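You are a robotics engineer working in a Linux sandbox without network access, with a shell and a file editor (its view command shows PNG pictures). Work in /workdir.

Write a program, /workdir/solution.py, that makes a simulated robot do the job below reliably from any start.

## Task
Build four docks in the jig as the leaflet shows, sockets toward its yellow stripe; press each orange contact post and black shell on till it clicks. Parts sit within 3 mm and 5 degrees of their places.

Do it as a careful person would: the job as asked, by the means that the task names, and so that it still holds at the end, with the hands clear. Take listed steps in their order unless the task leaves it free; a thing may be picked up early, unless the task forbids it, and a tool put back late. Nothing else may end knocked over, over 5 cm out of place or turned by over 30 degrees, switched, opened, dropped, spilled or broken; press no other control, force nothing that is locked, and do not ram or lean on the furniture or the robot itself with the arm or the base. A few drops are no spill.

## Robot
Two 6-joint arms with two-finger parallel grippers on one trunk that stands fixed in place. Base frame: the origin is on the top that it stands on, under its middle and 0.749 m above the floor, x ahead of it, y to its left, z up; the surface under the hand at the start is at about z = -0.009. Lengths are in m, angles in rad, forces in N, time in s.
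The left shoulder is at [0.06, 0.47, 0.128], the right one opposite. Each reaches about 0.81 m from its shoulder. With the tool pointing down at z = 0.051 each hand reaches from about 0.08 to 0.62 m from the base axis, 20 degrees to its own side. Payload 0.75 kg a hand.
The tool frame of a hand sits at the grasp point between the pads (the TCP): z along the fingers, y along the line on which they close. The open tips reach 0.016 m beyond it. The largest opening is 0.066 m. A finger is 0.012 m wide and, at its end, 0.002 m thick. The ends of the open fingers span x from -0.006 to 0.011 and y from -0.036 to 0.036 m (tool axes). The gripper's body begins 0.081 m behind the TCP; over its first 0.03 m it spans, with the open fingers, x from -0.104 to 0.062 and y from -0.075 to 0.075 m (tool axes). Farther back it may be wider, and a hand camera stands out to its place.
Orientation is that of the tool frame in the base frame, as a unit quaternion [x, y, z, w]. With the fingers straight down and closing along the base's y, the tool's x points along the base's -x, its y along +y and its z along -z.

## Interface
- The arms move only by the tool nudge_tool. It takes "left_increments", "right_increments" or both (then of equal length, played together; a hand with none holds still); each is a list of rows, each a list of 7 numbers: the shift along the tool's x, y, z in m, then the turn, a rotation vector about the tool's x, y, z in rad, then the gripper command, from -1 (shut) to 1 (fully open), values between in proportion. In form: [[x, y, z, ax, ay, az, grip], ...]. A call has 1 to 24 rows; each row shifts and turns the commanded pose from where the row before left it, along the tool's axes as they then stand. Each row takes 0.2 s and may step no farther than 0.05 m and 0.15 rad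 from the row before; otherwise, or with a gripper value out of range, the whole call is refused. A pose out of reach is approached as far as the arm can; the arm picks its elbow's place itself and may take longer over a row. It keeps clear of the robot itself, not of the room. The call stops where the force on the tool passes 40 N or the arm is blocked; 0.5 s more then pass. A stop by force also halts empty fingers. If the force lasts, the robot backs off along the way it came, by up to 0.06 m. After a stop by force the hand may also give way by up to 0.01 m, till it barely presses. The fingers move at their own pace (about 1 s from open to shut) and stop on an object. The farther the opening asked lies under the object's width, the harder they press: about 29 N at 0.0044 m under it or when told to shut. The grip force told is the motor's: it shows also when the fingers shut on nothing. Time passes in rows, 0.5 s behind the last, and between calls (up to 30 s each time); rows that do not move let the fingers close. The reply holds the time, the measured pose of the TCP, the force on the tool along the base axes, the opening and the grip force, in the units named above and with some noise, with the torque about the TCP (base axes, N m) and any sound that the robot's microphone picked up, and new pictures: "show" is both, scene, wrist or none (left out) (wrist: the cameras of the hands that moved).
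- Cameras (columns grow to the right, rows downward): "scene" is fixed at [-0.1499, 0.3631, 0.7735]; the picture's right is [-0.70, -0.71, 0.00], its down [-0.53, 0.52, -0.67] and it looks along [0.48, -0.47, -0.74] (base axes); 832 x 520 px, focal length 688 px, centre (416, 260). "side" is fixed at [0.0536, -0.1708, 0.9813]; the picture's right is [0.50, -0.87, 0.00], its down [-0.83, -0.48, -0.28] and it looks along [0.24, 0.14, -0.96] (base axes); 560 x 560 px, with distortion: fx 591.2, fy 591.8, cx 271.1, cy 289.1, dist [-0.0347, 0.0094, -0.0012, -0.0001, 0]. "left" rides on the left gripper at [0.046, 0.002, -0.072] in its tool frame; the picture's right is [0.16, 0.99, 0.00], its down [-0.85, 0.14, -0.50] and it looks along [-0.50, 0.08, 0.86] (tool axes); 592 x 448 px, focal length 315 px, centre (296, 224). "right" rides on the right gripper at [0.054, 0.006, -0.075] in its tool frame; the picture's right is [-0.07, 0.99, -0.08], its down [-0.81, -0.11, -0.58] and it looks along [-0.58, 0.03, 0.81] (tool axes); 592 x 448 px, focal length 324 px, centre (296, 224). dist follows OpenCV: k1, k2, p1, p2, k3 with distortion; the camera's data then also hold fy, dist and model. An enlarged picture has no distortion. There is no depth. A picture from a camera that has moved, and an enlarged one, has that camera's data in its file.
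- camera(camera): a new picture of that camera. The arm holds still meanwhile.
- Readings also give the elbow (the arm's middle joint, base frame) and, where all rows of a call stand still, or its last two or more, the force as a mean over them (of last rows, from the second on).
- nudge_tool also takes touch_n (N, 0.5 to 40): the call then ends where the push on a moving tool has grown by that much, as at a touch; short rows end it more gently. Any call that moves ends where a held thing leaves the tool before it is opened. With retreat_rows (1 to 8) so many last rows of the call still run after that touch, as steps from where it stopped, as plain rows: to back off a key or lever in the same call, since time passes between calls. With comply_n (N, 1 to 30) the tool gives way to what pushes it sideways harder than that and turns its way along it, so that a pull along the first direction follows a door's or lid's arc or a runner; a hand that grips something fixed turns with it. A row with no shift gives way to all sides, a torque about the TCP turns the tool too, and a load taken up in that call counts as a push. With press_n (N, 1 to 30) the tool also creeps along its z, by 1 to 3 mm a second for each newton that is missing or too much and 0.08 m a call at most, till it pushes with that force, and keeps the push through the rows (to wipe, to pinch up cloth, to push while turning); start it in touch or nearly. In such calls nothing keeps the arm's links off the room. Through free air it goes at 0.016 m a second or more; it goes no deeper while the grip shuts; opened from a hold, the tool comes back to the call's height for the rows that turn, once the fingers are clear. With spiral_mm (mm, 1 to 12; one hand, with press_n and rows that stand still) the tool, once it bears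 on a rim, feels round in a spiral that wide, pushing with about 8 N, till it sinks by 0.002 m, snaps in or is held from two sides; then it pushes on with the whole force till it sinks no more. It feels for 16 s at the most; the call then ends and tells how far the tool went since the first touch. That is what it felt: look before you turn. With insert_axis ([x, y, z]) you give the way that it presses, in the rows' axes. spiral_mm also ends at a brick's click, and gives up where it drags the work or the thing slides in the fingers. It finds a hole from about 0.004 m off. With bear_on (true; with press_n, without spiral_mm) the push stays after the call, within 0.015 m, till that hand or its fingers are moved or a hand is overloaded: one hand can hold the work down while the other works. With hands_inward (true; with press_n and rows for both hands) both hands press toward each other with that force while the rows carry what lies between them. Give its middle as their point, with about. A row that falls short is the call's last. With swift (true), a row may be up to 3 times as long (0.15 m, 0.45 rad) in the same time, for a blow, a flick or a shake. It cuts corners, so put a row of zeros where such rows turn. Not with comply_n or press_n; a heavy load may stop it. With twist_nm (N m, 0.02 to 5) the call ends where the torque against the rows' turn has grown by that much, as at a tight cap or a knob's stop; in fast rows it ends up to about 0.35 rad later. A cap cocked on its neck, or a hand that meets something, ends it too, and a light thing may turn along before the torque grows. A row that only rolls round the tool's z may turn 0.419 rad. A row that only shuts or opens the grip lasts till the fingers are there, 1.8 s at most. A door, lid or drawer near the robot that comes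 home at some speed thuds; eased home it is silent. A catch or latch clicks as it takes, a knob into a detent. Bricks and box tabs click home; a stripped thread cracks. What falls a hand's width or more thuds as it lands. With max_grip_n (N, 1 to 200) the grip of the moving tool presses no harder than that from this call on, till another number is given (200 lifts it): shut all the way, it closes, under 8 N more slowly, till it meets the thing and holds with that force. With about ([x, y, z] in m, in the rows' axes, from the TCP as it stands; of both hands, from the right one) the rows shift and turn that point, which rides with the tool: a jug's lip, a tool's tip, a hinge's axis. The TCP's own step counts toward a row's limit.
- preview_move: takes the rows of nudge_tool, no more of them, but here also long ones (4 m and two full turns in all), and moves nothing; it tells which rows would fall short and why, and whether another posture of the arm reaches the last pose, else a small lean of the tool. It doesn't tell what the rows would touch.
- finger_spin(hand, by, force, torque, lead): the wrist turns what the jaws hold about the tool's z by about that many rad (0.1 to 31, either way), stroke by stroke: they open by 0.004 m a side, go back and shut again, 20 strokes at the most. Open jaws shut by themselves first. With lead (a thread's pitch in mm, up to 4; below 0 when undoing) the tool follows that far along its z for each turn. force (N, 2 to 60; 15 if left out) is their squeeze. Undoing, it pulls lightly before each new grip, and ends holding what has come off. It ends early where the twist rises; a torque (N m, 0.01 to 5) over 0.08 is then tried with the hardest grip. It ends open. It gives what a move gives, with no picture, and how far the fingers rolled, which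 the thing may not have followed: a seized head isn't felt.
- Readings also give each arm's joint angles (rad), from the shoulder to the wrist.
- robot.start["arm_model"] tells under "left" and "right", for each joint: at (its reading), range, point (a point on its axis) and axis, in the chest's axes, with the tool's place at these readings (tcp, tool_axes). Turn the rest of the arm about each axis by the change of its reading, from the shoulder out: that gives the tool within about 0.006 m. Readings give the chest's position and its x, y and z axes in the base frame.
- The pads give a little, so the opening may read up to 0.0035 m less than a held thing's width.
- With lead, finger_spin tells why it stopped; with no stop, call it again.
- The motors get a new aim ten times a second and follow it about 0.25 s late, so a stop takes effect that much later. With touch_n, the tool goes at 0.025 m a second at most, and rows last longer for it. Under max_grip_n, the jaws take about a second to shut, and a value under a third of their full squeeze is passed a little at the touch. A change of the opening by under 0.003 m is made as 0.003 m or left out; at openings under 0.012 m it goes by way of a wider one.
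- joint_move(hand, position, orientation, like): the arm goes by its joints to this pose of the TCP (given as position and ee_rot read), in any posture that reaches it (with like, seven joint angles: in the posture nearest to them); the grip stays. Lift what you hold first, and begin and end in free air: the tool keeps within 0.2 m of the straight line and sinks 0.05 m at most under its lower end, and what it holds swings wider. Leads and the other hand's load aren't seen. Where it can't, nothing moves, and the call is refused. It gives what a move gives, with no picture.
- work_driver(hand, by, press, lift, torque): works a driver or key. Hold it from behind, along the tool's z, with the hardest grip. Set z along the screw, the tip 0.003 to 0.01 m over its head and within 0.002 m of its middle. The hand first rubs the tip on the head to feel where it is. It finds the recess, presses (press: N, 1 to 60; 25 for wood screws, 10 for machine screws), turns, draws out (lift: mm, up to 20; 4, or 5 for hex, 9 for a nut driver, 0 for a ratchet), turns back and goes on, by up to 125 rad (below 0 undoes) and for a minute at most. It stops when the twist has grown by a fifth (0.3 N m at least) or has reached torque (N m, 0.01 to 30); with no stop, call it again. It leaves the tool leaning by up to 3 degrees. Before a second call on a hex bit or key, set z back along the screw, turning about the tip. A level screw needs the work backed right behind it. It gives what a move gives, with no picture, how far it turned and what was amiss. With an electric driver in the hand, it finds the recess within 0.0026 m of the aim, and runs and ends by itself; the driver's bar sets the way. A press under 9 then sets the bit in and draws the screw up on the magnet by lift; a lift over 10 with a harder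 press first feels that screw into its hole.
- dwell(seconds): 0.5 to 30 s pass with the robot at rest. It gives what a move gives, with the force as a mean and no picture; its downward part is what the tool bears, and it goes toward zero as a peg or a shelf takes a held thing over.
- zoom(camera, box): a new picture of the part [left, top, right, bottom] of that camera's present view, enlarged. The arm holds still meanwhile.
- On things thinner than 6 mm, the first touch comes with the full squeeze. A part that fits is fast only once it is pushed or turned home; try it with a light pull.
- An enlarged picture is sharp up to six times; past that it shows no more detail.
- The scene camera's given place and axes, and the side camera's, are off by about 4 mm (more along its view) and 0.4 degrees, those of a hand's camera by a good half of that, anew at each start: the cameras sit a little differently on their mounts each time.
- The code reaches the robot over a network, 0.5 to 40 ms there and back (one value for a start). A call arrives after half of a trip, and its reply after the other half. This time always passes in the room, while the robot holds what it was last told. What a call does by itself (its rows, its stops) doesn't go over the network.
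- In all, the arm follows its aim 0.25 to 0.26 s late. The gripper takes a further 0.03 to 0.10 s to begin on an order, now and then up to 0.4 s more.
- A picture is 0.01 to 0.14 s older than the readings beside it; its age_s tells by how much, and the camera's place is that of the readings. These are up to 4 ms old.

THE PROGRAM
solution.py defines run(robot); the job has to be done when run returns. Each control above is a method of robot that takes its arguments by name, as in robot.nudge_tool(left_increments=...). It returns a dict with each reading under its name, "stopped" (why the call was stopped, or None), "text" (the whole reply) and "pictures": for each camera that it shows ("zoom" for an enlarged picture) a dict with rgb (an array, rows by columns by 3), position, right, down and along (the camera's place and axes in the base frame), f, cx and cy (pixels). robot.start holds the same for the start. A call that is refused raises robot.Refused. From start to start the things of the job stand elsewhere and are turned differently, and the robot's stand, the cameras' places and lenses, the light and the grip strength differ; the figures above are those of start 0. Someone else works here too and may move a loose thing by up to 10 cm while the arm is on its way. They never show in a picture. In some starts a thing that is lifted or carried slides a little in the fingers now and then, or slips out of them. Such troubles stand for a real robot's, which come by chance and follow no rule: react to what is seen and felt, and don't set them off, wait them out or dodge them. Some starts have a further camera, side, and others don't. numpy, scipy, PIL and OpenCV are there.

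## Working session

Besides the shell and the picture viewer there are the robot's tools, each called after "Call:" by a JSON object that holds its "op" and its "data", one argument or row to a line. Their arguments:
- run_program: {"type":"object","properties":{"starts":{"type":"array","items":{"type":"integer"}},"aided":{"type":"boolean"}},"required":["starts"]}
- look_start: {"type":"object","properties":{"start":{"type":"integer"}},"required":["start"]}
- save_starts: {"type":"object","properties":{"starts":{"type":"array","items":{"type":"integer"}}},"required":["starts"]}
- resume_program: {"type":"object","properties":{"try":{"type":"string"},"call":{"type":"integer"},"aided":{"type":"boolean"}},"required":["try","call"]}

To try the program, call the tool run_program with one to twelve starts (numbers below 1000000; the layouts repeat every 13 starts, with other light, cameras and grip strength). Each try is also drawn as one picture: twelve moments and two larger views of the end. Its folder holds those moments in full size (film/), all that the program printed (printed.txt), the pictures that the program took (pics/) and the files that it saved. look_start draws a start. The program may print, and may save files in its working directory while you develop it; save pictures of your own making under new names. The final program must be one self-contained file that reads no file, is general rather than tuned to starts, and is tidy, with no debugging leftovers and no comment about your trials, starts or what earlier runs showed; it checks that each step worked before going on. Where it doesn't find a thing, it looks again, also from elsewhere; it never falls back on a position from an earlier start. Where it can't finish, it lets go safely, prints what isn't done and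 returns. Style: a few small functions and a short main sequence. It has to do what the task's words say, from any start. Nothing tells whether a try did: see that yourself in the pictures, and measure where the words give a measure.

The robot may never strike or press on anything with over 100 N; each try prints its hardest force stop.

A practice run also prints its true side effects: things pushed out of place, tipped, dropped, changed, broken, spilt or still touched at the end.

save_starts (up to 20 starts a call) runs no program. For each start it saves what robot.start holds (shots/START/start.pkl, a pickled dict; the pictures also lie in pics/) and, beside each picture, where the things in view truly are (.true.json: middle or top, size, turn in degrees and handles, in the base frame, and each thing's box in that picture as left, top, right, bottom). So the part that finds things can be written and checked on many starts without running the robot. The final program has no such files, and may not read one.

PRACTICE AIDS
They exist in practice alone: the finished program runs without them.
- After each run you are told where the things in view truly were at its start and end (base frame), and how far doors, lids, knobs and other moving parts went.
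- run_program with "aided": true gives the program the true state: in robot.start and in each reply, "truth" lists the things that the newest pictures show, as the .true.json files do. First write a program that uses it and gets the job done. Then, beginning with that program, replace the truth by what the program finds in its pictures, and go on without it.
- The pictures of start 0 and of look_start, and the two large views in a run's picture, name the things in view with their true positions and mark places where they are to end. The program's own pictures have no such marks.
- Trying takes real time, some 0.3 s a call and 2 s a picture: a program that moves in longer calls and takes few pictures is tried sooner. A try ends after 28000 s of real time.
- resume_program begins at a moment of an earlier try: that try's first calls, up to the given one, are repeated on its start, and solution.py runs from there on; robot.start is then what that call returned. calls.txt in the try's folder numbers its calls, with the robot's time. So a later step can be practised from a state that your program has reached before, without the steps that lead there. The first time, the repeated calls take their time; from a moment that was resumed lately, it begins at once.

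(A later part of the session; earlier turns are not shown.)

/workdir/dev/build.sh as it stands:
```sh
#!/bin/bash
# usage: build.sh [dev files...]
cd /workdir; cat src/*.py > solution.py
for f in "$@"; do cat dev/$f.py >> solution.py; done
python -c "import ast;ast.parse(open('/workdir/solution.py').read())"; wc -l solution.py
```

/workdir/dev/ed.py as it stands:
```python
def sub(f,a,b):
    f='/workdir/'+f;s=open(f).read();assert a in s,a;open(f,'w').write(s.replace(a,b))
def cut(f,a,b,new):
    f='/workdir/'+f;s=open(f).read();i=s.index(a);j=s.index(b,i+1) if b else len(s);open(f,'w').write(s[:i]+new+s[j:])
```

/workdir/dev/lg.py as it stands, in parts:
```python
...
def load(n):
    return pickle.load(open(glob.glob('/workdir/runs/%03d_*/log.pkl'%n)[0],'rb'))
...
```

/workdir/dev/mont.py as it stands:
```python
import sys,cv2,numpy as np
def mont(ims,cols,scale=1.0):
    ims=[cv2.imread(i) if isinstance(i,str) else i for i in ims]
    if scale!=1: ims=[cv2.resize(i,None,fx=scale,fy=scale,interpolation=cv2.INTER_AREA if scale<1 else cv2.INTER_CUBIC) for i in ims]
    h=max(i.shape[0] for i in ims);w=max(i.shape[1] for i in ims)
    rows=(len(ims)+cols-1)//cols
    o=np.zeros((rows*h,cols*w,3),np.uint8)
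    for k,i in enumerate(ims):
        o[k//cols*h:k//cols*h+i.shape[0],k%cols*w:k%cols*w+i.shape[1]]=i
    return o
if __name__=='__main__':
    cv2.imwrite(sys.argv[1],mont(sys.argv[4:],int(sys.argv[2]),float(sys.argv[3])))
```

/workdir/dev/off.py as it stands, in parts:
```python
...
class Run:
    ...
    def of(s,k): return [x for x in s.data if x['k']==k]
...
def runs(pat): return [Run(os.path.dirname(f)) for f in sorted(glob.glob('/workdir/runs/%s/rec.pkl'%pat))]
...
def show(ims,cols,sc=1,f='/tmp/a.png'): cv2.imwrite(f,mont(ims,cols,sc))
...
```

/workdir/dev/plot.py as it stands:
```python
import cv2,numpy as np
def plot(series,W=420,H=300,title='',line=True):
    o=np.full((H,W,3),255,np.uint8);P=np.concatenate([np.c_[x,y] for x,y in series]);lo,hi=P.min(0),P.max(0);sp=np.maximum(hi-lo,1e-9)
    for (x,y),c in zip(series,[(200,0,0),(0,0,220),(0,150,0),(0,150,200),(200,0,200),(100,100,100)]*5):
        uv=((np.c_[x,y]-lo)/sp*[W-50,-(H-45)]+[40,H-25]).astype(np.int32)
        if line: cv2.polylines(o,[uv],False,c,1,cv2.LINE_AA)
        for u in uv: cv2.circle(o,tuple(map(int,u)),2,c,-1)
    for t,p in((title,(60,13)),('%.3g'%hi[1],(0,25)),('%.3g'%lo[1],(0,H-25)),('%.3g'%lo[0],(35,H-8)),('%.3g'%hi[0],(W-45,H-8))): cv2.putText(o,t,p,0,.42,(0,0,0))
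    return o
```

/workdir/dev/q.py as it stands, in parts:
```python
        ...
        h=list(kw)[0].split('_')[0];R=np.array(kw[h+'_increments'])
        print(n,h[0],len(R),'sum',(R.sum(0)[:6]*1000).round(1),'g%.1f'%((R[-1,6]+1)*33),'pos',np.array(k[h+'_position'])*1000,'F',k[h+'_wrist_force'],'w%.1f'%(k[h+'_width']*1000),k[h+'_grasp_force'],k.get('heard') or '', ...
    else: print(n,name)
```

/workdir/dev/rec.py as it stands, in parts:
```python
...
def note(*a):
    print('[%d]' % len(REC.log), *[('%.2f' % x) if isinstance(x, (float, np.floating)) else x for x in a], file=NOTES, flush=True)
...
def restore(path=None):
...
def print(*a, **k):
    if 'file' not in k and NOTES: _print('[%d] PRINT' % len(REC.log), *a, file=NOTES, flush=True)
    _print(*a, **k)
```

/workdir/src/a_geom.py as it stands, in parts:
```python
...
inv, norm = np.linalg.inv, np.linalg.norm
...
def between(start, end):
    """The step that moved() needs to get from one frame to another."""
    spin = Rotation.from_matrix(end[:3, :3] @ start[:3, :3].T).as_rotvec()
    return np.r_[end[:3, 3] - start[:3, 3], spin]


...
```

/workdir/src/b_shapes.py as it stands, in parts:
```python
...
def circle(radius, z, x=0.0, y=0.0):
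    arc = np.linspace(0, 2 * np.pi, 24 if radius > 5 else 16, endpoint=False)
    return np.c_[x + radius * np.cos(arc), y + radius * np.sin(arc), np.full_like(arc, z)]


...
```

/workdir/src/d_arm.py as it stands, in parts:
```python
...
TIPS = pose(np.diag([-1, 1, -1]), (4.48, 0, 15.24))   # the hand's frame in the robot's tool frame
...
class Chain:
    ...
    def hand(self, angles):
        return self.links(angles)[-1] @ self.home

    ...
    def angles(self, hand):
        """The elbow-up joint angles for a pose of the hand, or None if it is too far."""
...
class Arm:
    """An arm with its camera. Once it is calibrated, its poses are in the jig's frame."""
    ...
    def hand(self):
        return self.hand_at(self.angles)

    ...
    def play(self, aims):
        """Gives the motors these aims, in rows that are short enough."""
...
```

View /tmp/a.png

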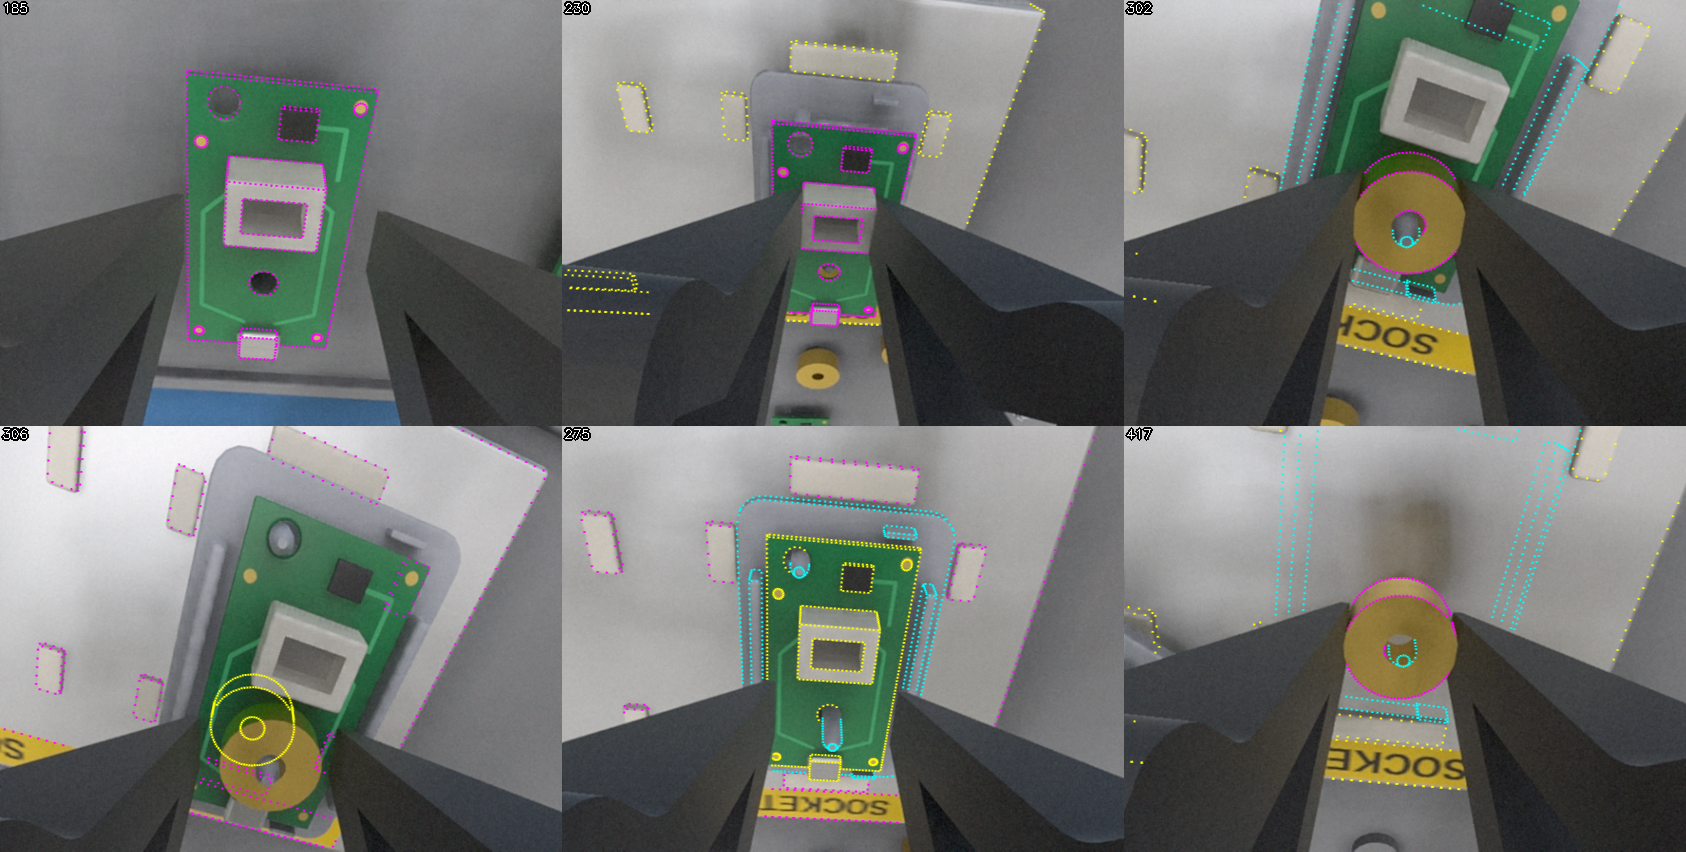

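```bash
cd /workdir/dev; cat > qj.py <<'E'
from off import *
r=runs(sys.argv[1])[0]
f=lambda x:' '.join('%5.1f'%v for v in x*1e3)
for d in r.of('follow'):
    if int(sys.argv[2])<=d['n']<=int(sys.argv[3]):
        print(d['n'],'want',f(d['goal']-d['q0']),'| got',f(d['q']-d['q0']),'| aim-q',f(d['aim']-d['q']),'| lag',f(d['lag'][:3]),'fr',f(d['fr'][:3]))
E
python qj.py 016_start3 181 198; echo; python qj.py 016_start5 137 163
```

```text
181 want  37.6 -24.8 291.2 -95.1 -267.3  42.8 | got  36.1 -25.2 284.8 -90.6 -259.3  42.0 | aim-q   1.6  -9.4   5.1  -6.1  -8.7   2.2 | lag  -0.3  15.9  -7.7 fr   2.2  18.4   6.3
184 want  -2.0  19.9  25.1  -3.4 -45.7   1.3 | got  -4.7  21.7  20.0  -1.6 -41.3  -2.0 | aim-q   1.3 -11.5   7.5  -6.2  -9.9   4.2 | lag  -0.2  16.0  -4.5 fr   2.2  18.4   7.0
186 want   1.5  10.9  13.0  -2.8 -24.7   2.2 | got   1.9   5.9  16.6  -5.0 -22.8   3.0 | aim-q   2.3  -5.8   1.9  -3.2 -10.0   1.7 | lag   0.7  15.1  -1.9 fr   2.1  18.2   7.5
187 want   0.0   4.5   0.0   0.0  -6.0   0.0 | got   0.2   7.1  -0.2   0.0 -12.3  -0.0 | aim-q   0.3 -10.4  -3.5  -1.8  -2.9   0.7 | lag   0.4  17.7  -3.7 fr   2.0  18.7   7.1
188 want   0.0  -2.5   0.0   0.0   6.5   0.0 | got  -0.6  -2.8   5.8   1.8   6.2  -0.0 | aim-q   1.0 -46.0  -9.5  -3.6   4.1   0.7 | lag   0.4  16.3  -3.7 fr   2.0  18.5   7.1
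189 want   0.0   0.0  -5.4   0.0   0.0   0.0 | got   0.4  -1.0 -18.0   0.2   7.5   0.0 | aim-q   0.0 -26.7   1.8  -1.9  -8.2   0.7 | lag   0.4  16.5  -3.7 fr   2.0  18.4   7.1
190 want   0.0   7.4   0.0   0.0   3.8   0.0 | got  -0.2   5.8   8.1  -0.1   3.2   0.0 | aim-q   0.7  -7.7  -7.8  -1.7   4.6   0.7 | lag   0.4  16.5   0.3 fr   2.0  18.4   6.3
191 want   0.0   0.0  -5.7   0.0   0.0   0.0 | got  -0.2  -0.1   0.1   0.9   0.1   0.0 | aim-q   0.6 -26.9 -11.9  -2.7  -0.5   0.7 | lag   0.4  17.3   0.3 fr   2.0  18.6   6.3
192 want   0.0   0.0  -5.8   0.0   0.0   0.0 | got  -0.1  -0.2 -12.5  -0.0   4.6  -0.0 | aim-q   0.5 -26.7  -3.5  -1.7  -5.0   0.7 | lag   0.4  17.3  -3.1 fr   2.0  18.6   7.0
193 want   0.0   4.1   0.0   0.0   0.0   0.0 | got   0.5   0.8  18.6  -0.8 -13.3   0.0 | aim-q  -0.1  -5.1 -18.4  -0.9  12.9   0.7 | lag   0.4  17.3   0.2 fr   2.0  18.6   6.3
194 want   0.0  -6.5   0.0   0.0   0.0   0.0 | got  -0.1  -7.1  14.3   0.9  -8.7  -0.0 | aim-q   0.6 -43.6 -14.1  -2.7   8.3   0.7 | lag   0.4  18.9   0.2 fr   2.0  18.9   6.3
195 want   0.0   0.0 -11.3   0.0   0.0   0.0 | got  -0.0  -5.1  -6.6   2.0  -1.6   0.0 | aim-q   0.5 -19.9 -10.8  -3.8   1.2   0.7 | lag   0.4  19.2   0.2 fr   2.0  18.9   6.3
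196 want   0.0   2.0   0.0   0.0   0.0   0.0 | got   0.3   0.7  14.0  -1.9  -9.3  -0.0 | aim-q   0.2  -4.8 -16.2   0.1   9.0   0.7 | lag   0.4  19.2  -2.1 fr   2.0  18.9   6.8
197 want   0.0  -5.8   0.0   0.0  -3.6   0.0 | got   0.6  -0.2   7.4   1.5  -9.5  -0.0 | aim-q  -0.2 -48.8  -9.5  -3.3   0.8   0.7 | lag   0.4  19.8  -2.1 fr   2.0  19.0   6.8
198 want   0.0  -9.3   0.0  -6.5   0.0   0.0 | got   0.3  -7.8   6.6  -6.9  -6.0   0.0 | aim-q   0.2 -48.6  -8.7  -3.7   8.6   0.7 | lag   0.4  16.5  -2.1 fr   2.0  19.6   6.8

138 want   0.0   0.0   0.0   0.0  -1.9   0.0 | got   0.0  -0.2  -1.2   0.0  -0.1  -0.0 | aim-q   0.9 -22.9  -6.3   1.5 -10.0   0.5 | lag   0.9   9.5  -7.5 fr   3.4  18.2   6.6
139 want   0.0   2.0   0.0   0.0   0.0   0.0 | got   0.5   0.0  -0.0   0.8  -3.0   0.0 | aim-q   0.4  -2.9  -7.5   0.7  -2.1   0.5 | lag   0.9   9.5  -7.5 fr   3.4  18.2   6.6
140 want   0.0   0.0   2.1   0.0   0.0   0.0 | got  -0.3  -0.0   0.5   2.3  -3.6  -0.0 | aim-q   1.2 -21.6   0.7  -0.8  -1.5   0.5 | lag   0.9  11.0  -7.5 fr   3.4  18.5   6.6
141 want   0.0   0.0   3.7  -3.2   0.0   0.0 | got   0.7   0.5   5.1  -3.1  -5.2   0.0 | aim-q   0.3 -22.1  -0.7  -1.7   0.1   0.5 | lag   0.9  11.0  -6.2 fr   3.4  18.5   6.9
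142 want   0.0   0.0   0.0   0.0   2.6   0.0 | got   0.7  -0.1   0.2   0.3   0.2   2.0 | aim-q   0.2 -21.5  -7.1   1.2   2.1  -1.5 | lag   0.9  11.0  -6.9 fr   3.4  18.5   6.8
143 want   0.0   0.0   0.0  -3.4   2.2   0.0 | got   0.0   0.0   0.0   0.0   0.0   0.0 | aim-q   0.9 -21.6  -6.9  -5.1   4.0   0.5 | lag   0.9  11.0  -6.9 fr   3.4  18.5   6.8
144 want   0.0   0.0   0.0  -3.4   2.2   0.0 | got   0.0  -0.0  -0.1  -4.0  -0.0  -2.0 | aim-q   0.9 -21.5  -6.9  -3.7   5.9   2.5 | lag   0.9  11.0  -6.9 fr   3.4  18.5   6.8
145 want   0.0   0.0   0.0   0.0   2.3   0.0 | got   0.1  -0.2  -0.1  -2.0   9.1   2.0 | aim-q   0.9 -21.3  -6.9   1.5  -1.1  -1.5 | lag   0.9  11.0  -6.9 fr   3.4  18.5   6.8
146 want   0.0   0.0   0.0   2.3  -6.5   0.0 | got   1.2   0.4  -0.2  -0.3 -12.3   0.0 | aim-q  -0.2 -21.9  -6.7   5.6  -2.8   0.5 | lag   0.9  11.0  -6.9 fr   3.4  18.5   6.8
147 want   0.0   0.0   0.0   0.0   6.0   0.0 | got   2.2   0.1   0.1  -0.9   7.0   5.0 | aim-q  -1.2 -21.7  -7.0   2.3   2.9  -4.5 | lag   0.9  11.0  -6.9 fr   3.4  18.5   6.8
148 want   0.0   0.0   0.0  -3.7   0.0   0.0 | got  -0.1  -0.1   0.2  -0.0   0.1   0.0 | aim-q   1.0 -21.5  -7.1  -6.2  -1.3   0.5 | lag   0.9  11.0  -6.9 fr   3.4  18.5   6.8
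149 want   0.0   0.0   0.0  -3.6   0.0   6.6 | got  -0.1  -0.2  -0.5  -6.0  -0.3   7.0 | aim-q   1.0 -21.3  -6.4  -2.9  -0.9   3.7 | lag   0.9  11.0  -6.9 fr   3.4  18.5   6.8
151 want   0.0   0.0   0.0   4.2   0.0   0.0 | got  -0.1  -0.0   0.1   2.0   0.1   2.0 | aim-q   1.0 -21.5  -7.0   6.5  -1.2  -1.7 | lag   0.9  11.0  -6.9 fr   3.4  18.5   6.8
152 want   0.0   0.0   0.0   2.3   0.0   0.0 | got   0.0   0.0   0.0   0.0   0.0   0.0 | aim-q   0.9 -21.5  -6.9   7.9  -1.1   0.3 | lag   0.9  11.0  -6.9 fr   3.4  18.5   6.8
153 want   0.0   0.0   0.0   2.3   0.0   0.0 | got   0.5   0.2   0.4  11.2   0.2  -6.0 | aim-q   0.4 -21.7  -7.3  -1.3  -1.3   6.3 | lag   0.9  11.0  -6.9 fr   3.4  18.5   6.8
154 want   0.0   0.0   0.0  -9.8   0.0   0.0 | got  -0.2  -0.8   0.5 -13.1   1.7  -1.0 | aim-q   1.1 -20.7  -7.4  -1.6  -2.8   1.3 | lag   0.9  11.0  -6.9 fr   3.4  18.5   6.8
155 want   0.0   0.0   0.0   3.6  -3.0   0.0 | got   2.8   0.9  -0.5  -0.1  -5.7   1.0 | aim-q  -1.9 -22.5  -6.4   7.8  -2.8  -0.7 | lag   0.9  11.0  -6.9 fr   3.4  18.5   6.8
156 want   0.0  -2.2   0.0  -2.4   4.1   0.0 | got   0.1  -0.2  -0.1   0.0   9.0  -0.0 | aim-q   0.8 -42.1  -6.8  -3.4  -0.5   0.3 | lag   0.9  11.0  -6.9 fr   3.4  18.5   6.8
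157 want   0.0   0.0   0.0  -2.7  -5.7   0.0 | got   0.6  -0.6   0.8  -7.8 -10.2   6.0 | aim-q   0.4 -22.5  -7.7   2.1  -1.3  -5.7 | lag   0.9   9.4  -6.9 fr   3.4  18.8   6.8
158 want   0.0   0.0   0.0   3.8   3.6   0.0 | got   0.8   0.6  -0.7   4.5   8.3   0.0 | aim-q   0.1 -23.6  -6.2   6.9  -1.4   0.3 | lag   0.9   9.4  -6.9 fr   3.4  18.8   6.8
159 want   0.0   0.0   0.0  -2.4  -3.7   0.0 | got  -0.3  -0.1  -0.2  -0.1  -5.1   0.0 | aim-q   1.3 -23.0  -6.7  -2.6  -3.6   0.3 | lag   0.9   9.4  -6.9 fr   3.4  18.8   6.8
160 want   0.0   0.0   0.0   0.0   1.8   0.0 | got   0.0  -0.4   0.7  -0.0  -1.4   0.0 | aim-q   0.9 -22.7  -7.6   1.8   4.3   0.3 | lag   0.9   9.4  -6.9 fr   3.4  18.8   6.8
161 want   0.0   0.0   0.0   0.0   2.2   0.0 | got  -0.2   0.0   0.0   1.9   0.0   0.0 | aim-q   1.1 -23.1  -6.9  -0.1   5.2   0.3 | lag   0.9   9.4  -6.9 fr   3.4  18.8   6.8
162 want   0.0   0.0   0.0  -3.0   2.2   0.0 | got   0.2  -0.0   0.0  -3.9   0.0  -0.0 | aim-q   0.7 -23.0  -6.9  -1.4   7.0   0.3 | lag   0.9   9.4  -6.9 fr   3.4  18.8   6.8
```

```bash
cd /workdir/dev; cat plot.py | head -20; cat > q2.py <<'E'
from off import *
class R0: pass
ims=[]
for name,h in (('016_start3','left'),('016_start5','left'),('016_start0','right')):
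    r=runs(name)[0];rb=R0();rb.start=r.start;arm=Arm(rb,h);X=[];Y=[];M=[]
    for d in r.of('follow'):
        if d['h']!=h: continue
        k=r.log[d['n']-1][2];q=d['q'];tcp=lambda q:arm.chain.hand(q)@inv(TIPS)
        J=np.array([between(tcp(q),tcp(q+s))*1e3 for s in np.eye(6)/1e3]);J[:,:3]/=1e3
        X.append((d['aim']-q)*1e3);Y.append(-J@np.r_[k[h+'_wrist_force'],k[h+'_moment']]);M.append((q-d['q0'])*1e3)
    X,Y,M=map(np.array,(X,Y,M));pickle.dump((X,Y,M),open('/tmp/xy_%s.pkl'%name,'wb'))
    for j in range(6):
        o=np.full((280,280,3),255,'uint8');x,y=X[:,j],Y[:,j];lo,hi=np.percentile(x,[1,99]);l2,h2=np.percentile(y,[1,99])
        for a,b,m in zip(x,y,M[:,j]): cv2.circle(o,(int(10+260*(a-lo)/(hi-lo)),int(270-260*(b-l2)/(h2-l2))),2,(0,0,255) if m>1.5 else (255,0,0) if m<-1.5 else (150,150,150),-1)
        cv2.putText(o,'j%d x %.0f..%.0f y %.2f..%.2f'%(j,lo,hi,l2,h2),(3,12),0,.45,(0,0,0));cv2.rectangle(o,(0,0),(279,279),(0,0,0));ims.append(o)
show(ims,6)
E
python q2.py && echo ok
```

```text
import cv2,numpy as np
def plot(series,W=420,H=300,title='',line=True):
    o=np.full((H,W,3),255,np.uint8);P=np.concatenate([np.c_[x,y] for x,y in series]);lo,hi=P.min(0),P.max(0);sp=np.maximum(hi-lo,1e-9)
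    for (x,y),c in zip(series,[(200,0,0),(0,0,220),(0,150,0),(0,150,200),(200,0,200),(100,100,100)]*5):
        uv=((np.c_[x,y]-lo)/sp*[W-50,-(H-45)]+[40,H-25]).astype(np.int32)
        if line: cv2.polylines(o,[uv],False,c,1,cv2.LINE_AA)
        for u in uv: cv2.circle(o,tuple(map(int,u)),2,c,-1)
    for t,p in((title,(60,13)),('%.3g'%hi[1],(0,25)),('%.3g'%lo[1],(0,H-25)),('%.3g'%lo[0],(35,H-8)),('%.3g'%hi[0],(W-45,H-8))): cv2.putText(o,t,p,0,.42,(0,0,0))
    return o
ok
```

View /tmp/a.png

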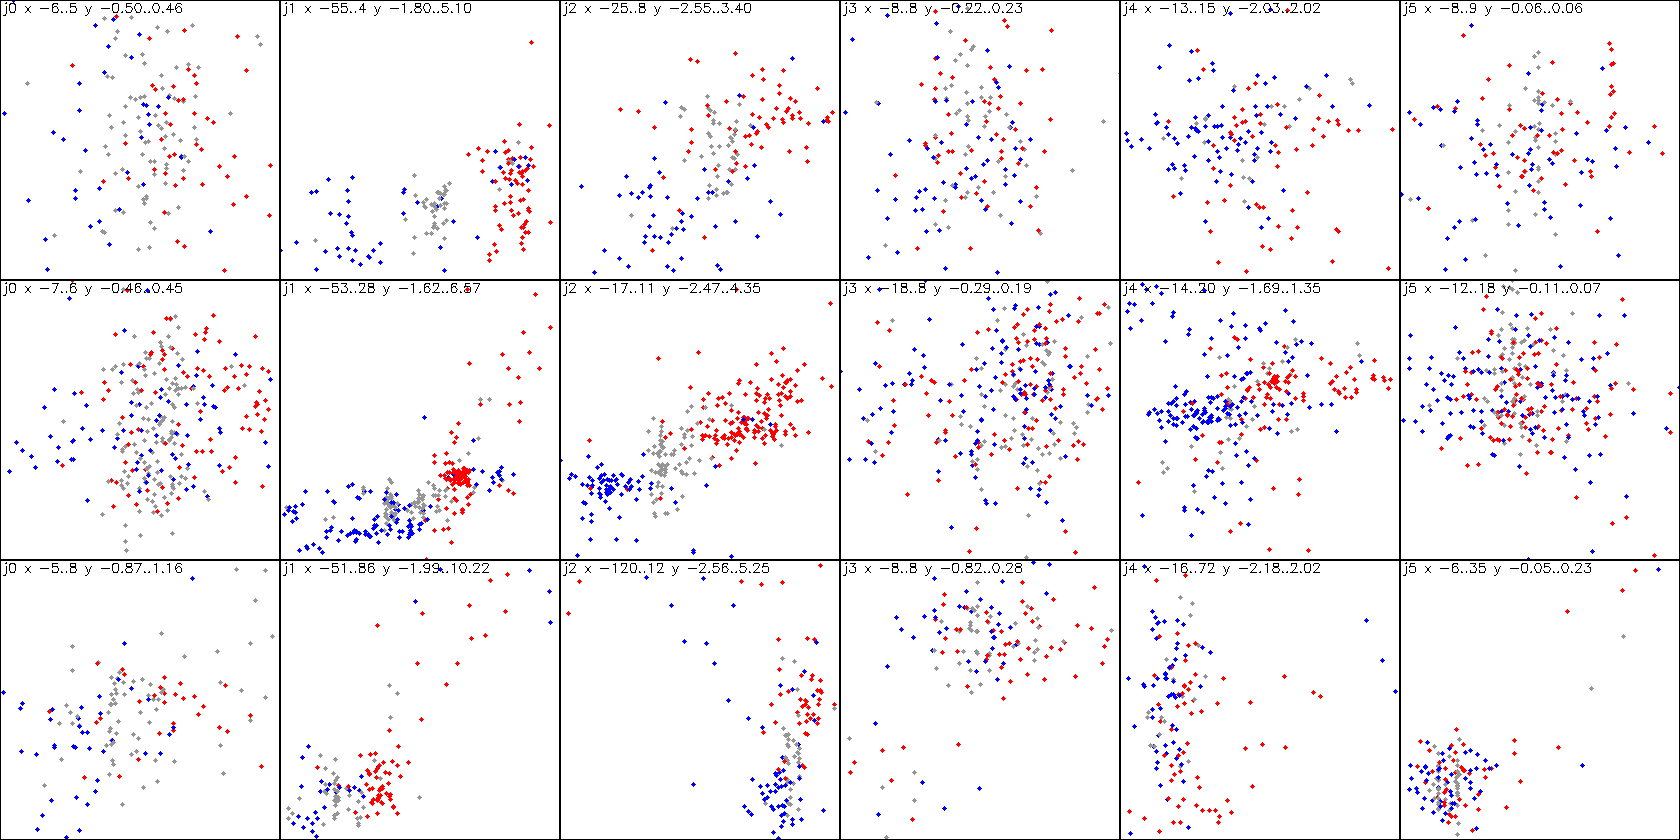

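```bash
cd /workdir/dev; cat > q3.py <<'E'
from off import *
class R0: pass
r=runs('016_start3')[0];h='left';rb=R0();rb.start=r.start;arm=Arm(rb,h)
for d in r.of('follow'):
    if not 181<=d['n']<=198: continue
    k=r.log[d['n']-1][2];q=d['q'];tcp=lambda q:arm.chain.hand(q)@inv(TIPS)
    J=np.array([between(tcp(q),tcp(q+s))*1e3 for s in np.eye(6)/1e3]);J[:,:3]/=1e3
    print(d['n'],'t%.2f'%k['time'],'got',(q-d['q0'])[1:3]*1e3,'aim-q',(d['aim']-q)[1:3]*1e3,'tau',(-J[:,:3]@k[h+'_wrist_force'])[1:3],'M',k[h+'_moment'],k[h+'_joint angles'])
print(r.log[192][2]['text'])
E
python q3.py
```

```text
181 t379.90 got [-25.18 284.82] aim-q [-9.36  5.06] tau [0.7  0.08] M [0.12, 0.1, 0.01] [0.99, 0.878, 0.0, 0.752, -0.04, 1.415, 0.845]
184 t384.60 got [21.69 20.04] aim-q [-11.46   7.54] tau [1.23 0.99] M [0.07, 0.13, 0.01] [0.984, 0.901, 0.0, 0.773, -0.042, 1.374, 0.843]
186 t386.80 got [ 5.89 16.64] aim-q [-5.77  1.93] tau [1.32 1.07] M [0.12, 0.14, 0.01] [0.986, 0.906, 0.0, 0.789, -0.047, 1.351, 0.846]
187 t387.90 got [ 7.12 -0.24] aim-q [-10.42  -3.5 ] tau [1.51 1.41] M [0.15, 0.07, -0.01] [0.986, 0.913, 0.0, 0.789, -0.047, 1.339, 0.846]
188 t389.10 got [-2.81  5.8 ] aim-q [-46.01  -9.54] tau [0.77 2.43] M [0.12, 0.1, 0.01] [0.986, 0.911, 0.0, 0.796, -0.045, 1.346, 0.846]
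189 t390.20 got [ -0.97 -17.98] aim-q [-26.71   1.76] tau [-0.87 -1.21] M [0.06, 0.02, 0.0] [0.986, 0.909, 0.0, 0.777, -0.045, 1.353, 0.846]
190 t391.30 got [5.76 8.07] aim-q [-7.68 -7.81] tau [-0.75 -1.96] M [-0.12, -0.09, 0.02] [0.986, 0.915, 0.0, 0.785, -0.045, 1.356, 0.846]
191 t392.40 got [-0.06  0.09] aim-q [-26.85 -11.86] tau [-1.38 -1.62] M [-0.02, -0.01, -0.02] [0.986, 0.915, 0.0, 0.785, -0.044, 1.356, 0.846]
192 t393.50 got [ -0.25 -12.47] aim-q [-26.66  -3.48] tau [0.85 1.58] M [0.14, 0.06, 0.03] [0.986, 0.915, 0.0, 0.773, -0.044, 1.361, 0.846]
193 t394.60 got [ 0.84 18.59] aim-q [ -5.12 -18.41] tau [1.24 1.28] M [0.11, 0.13, -0.02] [0.986, 0.916, 0.0, 0.791, -0.045, 1.347, 0.846]
194 t395.80 got [-7.09 14.32] aim-q [-43.6  -14.13] tau [-0.47  0.58] M [-0.11, -0.08, -0.04] [0.986, 0.909, 0.0, 0.806, -0.044, 1.339, 0.846]
195 t396.90 got [-5.05 -6.65] aim-q [-19.93 -10.78] tau [-1.99 -2.46] M [-0.12, -0.13, -0.02] [0.986, 0.904, 0.0, 0.799, -0.042, 1.337, 0.846]
196 t398.00 got [ 0.71 14.04] aim-q [ -4.82 -16.18] tau [1.15 1.19] M [0.1, 0.07, 0.02] [0.986, 0.904, 0.0, 0.813, -0.044, 1.328, 0.846]
197 t399.10 got [-0.24  7.38] aim-q [-48.81  -9.52] tau [-1.16  0.23] M [-0.11, -0.09, 0.01] [0.988, 0.904, 0.0, 0.82, -0.042, 1.318, 0.846]
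198 t400.20 got [-7.77  6.59] aim-q [-48.65  -8.73] tau [0.16 2.1 ] M [-0.11, -0.04, -0.05] [0.988, 0.897, 0.0, 0.827, -0.049, 1.312, 0.846]
time: 394.6
left_position: [0.3919, -0.0164, 0.0238]
left_ee_rot: [0.074, 0.996, -0.021, 0.044]
left_wrist_force: [1.9, -2.8, 1.5]
left_moment: [0.11, 0.13, -0.02]
left_width: 0.0291
left_grasp_force: 0.1
left_joint angles: [0.986, 0.916, 0.0, 0.791, -0.045, 1.347, 0.846]
left_elbow: [0.211, 0.241, 0.2641]
right_position: [0.2671, -0.4301, 0.2013]
right_ee_rot: [0.0, 1.0, -0.004, -0.007]
right_wrist_force: [4.6, 1.4, 1.3]
right_moment: [-0.05, -0.13, 0.04]
right_width: 0.066
right_grasp_force: 0.0
right_joint angles: [0.195, -0.478, 0.0, 2.119, -0.005, 1.518, 0.195]
right_elbow: [-0.023, -0.4871, 0.422]
left joints allow a turn about the tool's z of: [3.84, -2.094]
chest position: [0.0, 0.0001, 0.1281]
chest axes: [[1.0, 0.0, 0.0], [0.0, 1.0, 0.0], [0.0, 0.0, 1.0]]
```

```bash
cd /workdir/dev; cat > m7.py <<'E'
def main(robot):
    b = restore('/workdir/runs/016_start3/state_176.pkl')[0]; arm = b.arms[0]
    D = pickle.load(open('/workdir/runs/016_start3/rec.pkl', 'rb'))['data']
    arm.aim = [d for d in D if d['k'] == 'follow' and d['n'] == 181][0]['aim']; arm.opening = 29.3
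    a0, q0 = arm.aim.copy(), arm.angles.copy()
    f = lambda x: ' '.join('%5.1f' % v for v in x)
    def step(j, by, rows=1):
        arm.play(list(np.linspace(arm.aim, arm.aim + np.eye(6)[j] * by / 1e3, rows + 1)[1:]))
        q = arm.angles; tcp = lambda q: arm.chain.hand(q) @ inv(TIPS)
        J = np.array([between(tcp(q), tcp(q + s))[:3] for s in np.eye(6) / 1e3])
        note('aim', f((arm.aim - a0)[[1, 2, 4]] * 1e3), '| q', f((q - q0) * 1e3), '| tau', f((-J @ arm.reply['left_wrist_force'])[1:3]))
    for _ in range(4): step(1, 0)
    for rows in (1, 8):
        for by in (-30, 30):
            note('shoulder', by, rows); step(1, by, rows)
            for _ in range(3): step(1, 0)
    step(1, -15, 4)
    for by, n in ((-2, 16), (2, 22)):
        note('elbow', by)
        for _ in range(n): step(2, by)
E
./build.sh rec m7
```

```text
1363 solution.py
```

Call:
{"op": "resume_program", "data": {
  "try": "016_start3",
  "call": 182
}}

```text
start 3: the program ran to its end; ended at 428 s after 59 calls; force stops 0; side effects: none; picture: runs/017_start3/film.png
truly, at the start (base frame, m): base plate middle [0.3, 0.172, 0.009], turned -120.0 degrees; circuit board middle [0.414, 0.047, 0.012], turned -101.0 degrees; ring weight middle [0.342, 0.102, 0.004], turned -10.0 degrees; base plate middle [0.349, 0.355, 0.004], turned 6.0 degrees; circuit board middle [0.401, -0.021, 0.012], turned -101.0 degrees; ring weight middle [0.348, 0.065, 0.008], turned -101.0 degrees; base plate middle [0.38, 0.178, 0.009], turned -137.0 degrees; circuit board middle [0.389, -0.089, 0.012], turned -101.0 degrees; ring weight middle [0.34, 0.021, 0.008], turned -101.0 degrees; base plate middle [0.443, 0.231, 0.009], turned 75.0 degrees; circuit board middle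 [0.376, -0.157, 0.012], turned -101.0 degrees; ring weight middle [0.347, -0.008, 0.004], turned 37.0 degrees; contact post middle [0.307, -0.057, 0.016], turned -113.0 degrees; dock shell middle [0.218, -0.231, 0.021], turned 3.0 degrees; contact post middle [0.325, -0.17, 0.004], turned -128.0 degrees; dock shell middle [0.197, -0.32, 0.021], turned -61.0 degrees
truly, at the end (base frame, m): base plate middle [0.262, 0.078, 0.023], turned -101.0 degrees; circuit board middle [0.414, 0.047, 0.012], turned -101.0 degrees; ring weight middle [0.342, 0.102, 0.004], turned -10.0 degrees; base plate middle [0.349, 0.355, 0.004], turned 6.0 degrees; circuit board middle [0.401, -0.021, 0.012], turned -101.0 degrees; ring weight middle [0.348, 0.065, 0.008], turned -101.0 degrees; base plate middle [0.38, 0.178, 0.009], turned -137.0 degrees; circuit board middle [0.389, -0.089, 0.012], turned -101.0 degrees; ring weight middle [0.34, 0.021, 0.008], turned -101.0 degrees; base plate middle [0.443, 0.231, 0.009], turned 75.0 degrees; circuit board middle [0.376, -0.157, 0.012], turned -101.0 degrees; ring weight middle [0.347, -0.008, 0.004], turned 37.0 degrees; contact post middle [0.307, -0.057, 0.016], turned -113.0 degrees; dock shell middle [0.218, -0.231, 0.021], turned 3.0 degrees; contact post middle [0.325, -0.17, 0.004], turned -128.0 degrees; dock shell middle [0.197, -0.32, 0.021], turned -61.0 degrees
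calls 59 real 28 in robot 28 cpu 1 MB [109, 102]
```

```bash
cd /workdir; cut -d' ' -f2- runs/017_start3/notes.txt
```

```text
restored left [ 74.86 143.74  -9.48   7.78   2.71   0.27]
restored right [-0.4  -1.   -0.25 -0.27  0.12 -0.03]
aim   0.0   0.0   0.0 | q   0.0   0.0   0.0   0.0   0.0   0.0 | tau   0.8  -0.1
aim   0.0   0.0   0.0 | q   0.0   0.0   0.0   0.0   0.0   0.0 | tau   0.3  -0.5
aim   0.0   0.0   0.0 | q   0.0   0.0   0.0   0.0   0.0   0.0 | tau   0.3  -0.5
aim   0.0   0.0   0.0 | q   0.0   0.0   0.0   0.0   0.0   0.0 | tau   0.5  -0.4
shoulder -30 1
aim -30.0   0.0   0.0 | q   0.1   1.4  -0.2  -5.0   0.2   0.0 | tau  -1.2  -0.6
aim -30.0   0.0   0.0 | q   0.1   1.4  -0.2  -5.0   0.2   0.0 | tau  -1.1  -0.8
aim -30.0   0.0   0.0 | q   0.1   1.4  -0.2  -5.0   0.2   0.0 | tau  -1.5  -0.9
aim -30.0   0.0   0.0 | q   0.1   1.4  -0.2  -5.0   0.2   0.0 | tau  -0.8  -0.5
shoulder 30 1
aim   0.0   0.0   0.0 | q   0.4   1.8   8.0  -4.9  -8.9  -0.0 | tau   0.9   0.9
aim   0.0   0.0   0.0 | q   0.4   1.8   8.0  -4.9  -8.9  -0.0 | tau   1.1   1.0
aim   0.0   0.0   0.0 | q   0.4   1.8   8.0  -4.9  -8.9  -0.0 | tau   0.8   0.9
aim   0.0   0.0   0.0 | q   0.4   1.8   8.0  -4.9  -8.9  -0.0 | tau   0.6   0.6
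shoulder -30 8
aim -30.0   0.0   0.0 | q   0.4   1.8   4.6  -3.9  -5.3  -0.0 | tau  -0.9  -0.5
aim -30.0   0.0   0.0 | q   0.4   1.8   4.6  -3.9  -5.3  -0.0 | tau  -0.8  -0.3
aim -30.0   0.0   0.0 | q   0.4   1.8   4.6  -3.9  -5.3  -0.0 | tau  -1.1  -0.5
aim -30.0   0.0   0.0 | q   0.4   1.8   4.6  -3.9  -5.3  -0.0 | tau  -0.4  -0.1
shoulder 30 8
aim   0.0   0.0   0.0 | q   0.5   1.9  14.4  -3.9  -9.1  -0.0 | tau   0.4   0.7
aim   0.0   0.0   0.0 | q   0.5   1.9  14.4  -3.9  -9.1  -0.0 | tau   0.5   0.7
aim   0.0   0.0   0.0 | q   0.5   1.9  14.4  -3.9  -9.1  -0.0 | tau   0.8   0.9
aim   0.0   0.0   0.0 | q   0.5   1.9  14.4  -3.9  -9.1  -0.0 | tau   0.7   0.8
aim -15.0   0.0   0.0 | q   0.8   1.6  13.1  -4.1 -12.8  -0.0 | tau   1.3   2.1
elbow -2
aim -15.0  -2.0   0.0 | q   0.8   1.7  13.1  -4.1 -12.8  -0.0 | tau  -0.5  -0.3
aim -15.0  -4.0   0.0 | q   0.6   1.7  10.4  -4.1  -8.5  -0.0 | tau  -2.3  -2.3
aim -15.0  -6.0   0.0 | q   0.8   1.6   6.4  -4.1  -5.5  -0.0 | tau  -1.6  -2.0
aim -15.0  -8.0   0.0 | q   1.0   1.6   6.3  -4.0  -5.5  -0.0 | tau  -1.8  -2.3
aim -15.0 -10.0   0.0 | q   1.1   0.9  -6.1  -4.0  -0.5  -0.0 | tau  -2.2  -2.5
aim -15.0 -12.0   0.0 | q   1.3   1.4  -7.5  -3.9  -3.1  -0.0 | tau   0.5   0.6
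aim -15.0 -14.0   0.0 | q   0.9   0.5  -9.6  -4.1  -3.9  -0.0 | tau  -1.2  -1.9
aim -15.0 -16.0   0.0 | q   1.0   1.0 -11.1  -4.0  -3.7  -0.0 | tau  -1.2  -1.3
aim -15.0 -18.0   0.0 | q   1.1   0.8 -22.1  -4.0   3.5  -0.0 | tau  -0.7  -1.2
aim -15.0 -20.0   0.0 | q   1.1   0.8 -22.1  -4.0   3.5  -0.0 | tau  -0.4  -0.5
aim -15.0 -22.0   0.0 | q   1.1   0.6 -23.6  -4.0   3.0  -0.0 | tau  -0.9  -1.9
aim -15.0 -24.0   0.0 | q   1.0   0.6 -27.5  -4.0   3.1  -0.0 | tau  -1.5  -2.3
aim -15.0 -26.0   0.0 | q   0.6   0.7 -30.3  -4.2   3.2  -0.0 | tau  -1.2  -2.2
aim -15.0 -28.0   0.0 | q   0.8   0.9 -30.5  -5.1   2.9  -0.0 | tau   0.4   0.5
aim -15.0 -30.0   0.0 | q   0.8   0.9 -30.5  -5.1   2.9  -0.0 | tau  -1.1  -1.3
aim -15.0 -32.0   0.0 | q   0.8   0.1 -30.1  -4.1  -3.1  -0.0 | tau   0.7   0.6
elbow 2
aim -15.0 -30.0   0.0 | q   0.8   0.8 -24.6  -4.1  -8.0  -0.0 | tau   1.0   1.8
aim -15.0 -28.0   0.0 | q   0.8   1.1 -18.4  -5.1 -11.1  -0.0 | tau  -1.6  -1.8
aim -15.0 -26.0   0.0 | q   0.8   1.0 -18.3  -5.1 -10.9  -0.0 | tau  -0.3  -0.6
aim -15.0 -24.0   0.0 | q   0.8   1.4 -17.6  -5.1 -12.3  -0.0 | tau   1.4   2.2
aim -15.0 -22.0   0.0 | q   1.1   0.8 -17.3  -2.0 -11.6   0.0 | tau  -0.3  -0.3
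aim -15.0 -20.0   0.0 | q   0.8   1.3 -23.5  -5.1  -2.3  -0.0 | tau  -0.4  -0.6
aim -15.0 -18.0   0.0 | q   0.6   1.1 -18.4  -5.2  -4.0  -0.0 | tau   1.4   1.9
aim -15.0 -16.0   0.0 | q   0.8   1.0  -7.6  -5.1 -10.1  -0.0 | tau   1.5   2.1
aim -15.0 -14.0   0.0 | q   0.7   1.4  -5.7  -5.1 -12.4  -0.0 | tau  -0.9  -0.6
aim -15.0 -12.0   0.0 | q   0.8   1.6   3.2  -5.1 -12.7  -0.0 | tau   1.6   2.5
aim -15.0 -10.0   0.0 | q   1.6   0.9  -3.5  -6.8  -4.9   0.0 | tau  -1.6  -2.3
aim -15.0  -8.0   0.0 | q   1.6   1.3  -5.3  -6.8  -3.0   0.0 | tau   1.2   1.7
aim -15.0  -6.0   0.0 | q   1.8   1.1  -4.1  -6.8  -3.7  -0.0 | tau   1.1   1.9
aim -15.0  -4.0   0.0 | q   1.5   1.5  10.2  -6.8 -14.6  -0.0 | tau   1.0   1.9
aim -15.0  -2.0   0.0 | q   1.4   1.5  10.5  -6.9 -14.3  -0.0 | tau  -1.2  -0.8
aim -15.0   0.0   0.0 | q   1.4   1.5  10.5  -6.9 -14.3  -0.0 | tau  -0.6  -0.6
aim -15.0   2.0   0.0 | q   1.6   1.1  15.6  -3.8 -12.0   0.0 | tau  -0.7  -0.9
aim -15.0   4.0   0.0 | q   1.8   1.4  15.2  -3.8 -10.5  -0.0 | tau   0.5   1.0
aim -15.0   6.0   0.0 | q   1.6   2.1  20.5  -3.8 -10.1   0.0 | tau   0.8   1.9
aim -15.0   8.0   0.0 | q   2.0   2.1  24.1  -3.7 -12.5  -0.0 | tau   1.1   2.2
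aim -15.0  10.0   0.0 | q   1.9   1.5  24.3  -3.7  -8.5  -0.0 | tau  -1.5  -1.9
aim -15.0  12.0   0.0 | q   1.8   1.9  23.9  -3.7  -7.6  -0.0 | tau   1.4   2.2
PRINT calls 59 real 28 in robot 28 cpu 1 MB [109, 102]
```

```bash
cd /workdir/dev; python - <<'E'
from ed import *
cut('dev/m7.py',"    for _ in range(4): step(1, 0)",None,'''    step(1, -15, 4); step(2, -6, 2)
    for size in (0.002, 0.02, 0.1, 0.3, 0.8):
        note('size', size)
        for k in range(8): step(2, size * (-1) ** k)
    for size in (0.1, 0.5):
        note('ramp', size)
        for k in range(12): step(2, size * 12 * (-1) ** (size > .2), 12)
''')
E
./build.sh rec m7
```

```text
1361 solution.py
```

Call:
{"op": "resume_program", "data": {
  "try": "016_start3",
  "call": 182
}}

```text
start 3: the program ran to its end; ended at 483 s after 66 calls; force stops 0; side effects: none; picture: runs/018_start3/film.png
truly, at the start (base frame, m): base plate middle [0.3, 0.172, 0.009], turned -120.0 degrees; circuit board middle [0.414, 0.047, 0.012], turned -101.0 degrees; ring weight middle [0.342, 0.102, 0.004], turned -10.0 degrees; base plate middle [0.349, 0.355, 0.004], turned 6.0 degrees; circuit board middle [0.401, -0.021, 0.012], turned -101.0 degrees; ring weight middle [0.348, 0.065, 0.008], turned -101.0 degrees; base plate middle [0.38, 0.178, 0.009], turned -137.0 degrees; circuit board middle [0.389, -0.089, 0.012], turned -101.0 degrees; ring weight middle [0.34, 0.021, 0.008], turned -101.0 degrees; base plate middle [0.443, 0.231, 0.009], turned 75.0 degrees; circuit board middle [0.376, -0.157, 0.012], turned -101.0 degrees; ring weight middle [0.347, -0.008, 0.004], turned 37.0 degrees; contact post middle [0.307, -0.057, 0.016], turned -113.0 degrees; dock shell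 middle [0.218, -0.231, 0.021], turned 3.0 degrees; contact post middle [0.325, -0.17, 0.004], turned -128.0 degrees; dock shell middle [0.197, -0.32, 0.021], turned -61.0 degrees
truly, at the end (base frame, m): base plate middle [0.262, 0.078, 0.023], turned -101.0 degrees; circuit board middle [0.414, 0.047, 0.012], turned -101.0 degrees; ring weight middle [0.342, 0.102, 0.004], turned -10.0 degrees; base plate middle [0.349, 0.355, 0.004], turned 6.0 degrees; circuit board middle [0.401, -0.021, 0.012], turned -101.0 degrees; ring weight middle [0.348, 0.065, 0.008], turned -101.0 degrees; base plate middle [0.38, 0.178, 0.009], turned -137.0 degrees; circuit board middle [0.389, -0.089, 0.012], turned -101.0 degrees; ring weight middle [0.34, 0.021, 0.008], turned -101.0 degrees; base plate middle [0.443, 0.231, 0.009], turned 75.0 degrees; circuit board middle [0.376, -0.157, 0.012], turned -101.0 degrees; ring weight middle [0.347, -0.008, 0.004], turned 37.0 degrees; contact post middle [0.307, -0.057, 0.016], turned -113.0 degrees; dock shell middle [0.218, -0.231, 0.021], turned 3.0 degrees; contact post middle [0.325, -0.17, 0.004], turned -128.0 degrees; dock shell middle [0.197, -0.32, 0.021], turned -61.0 degrees
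calls 66 real 56 in robot 56 cpu 1 MB [110, 103]
```

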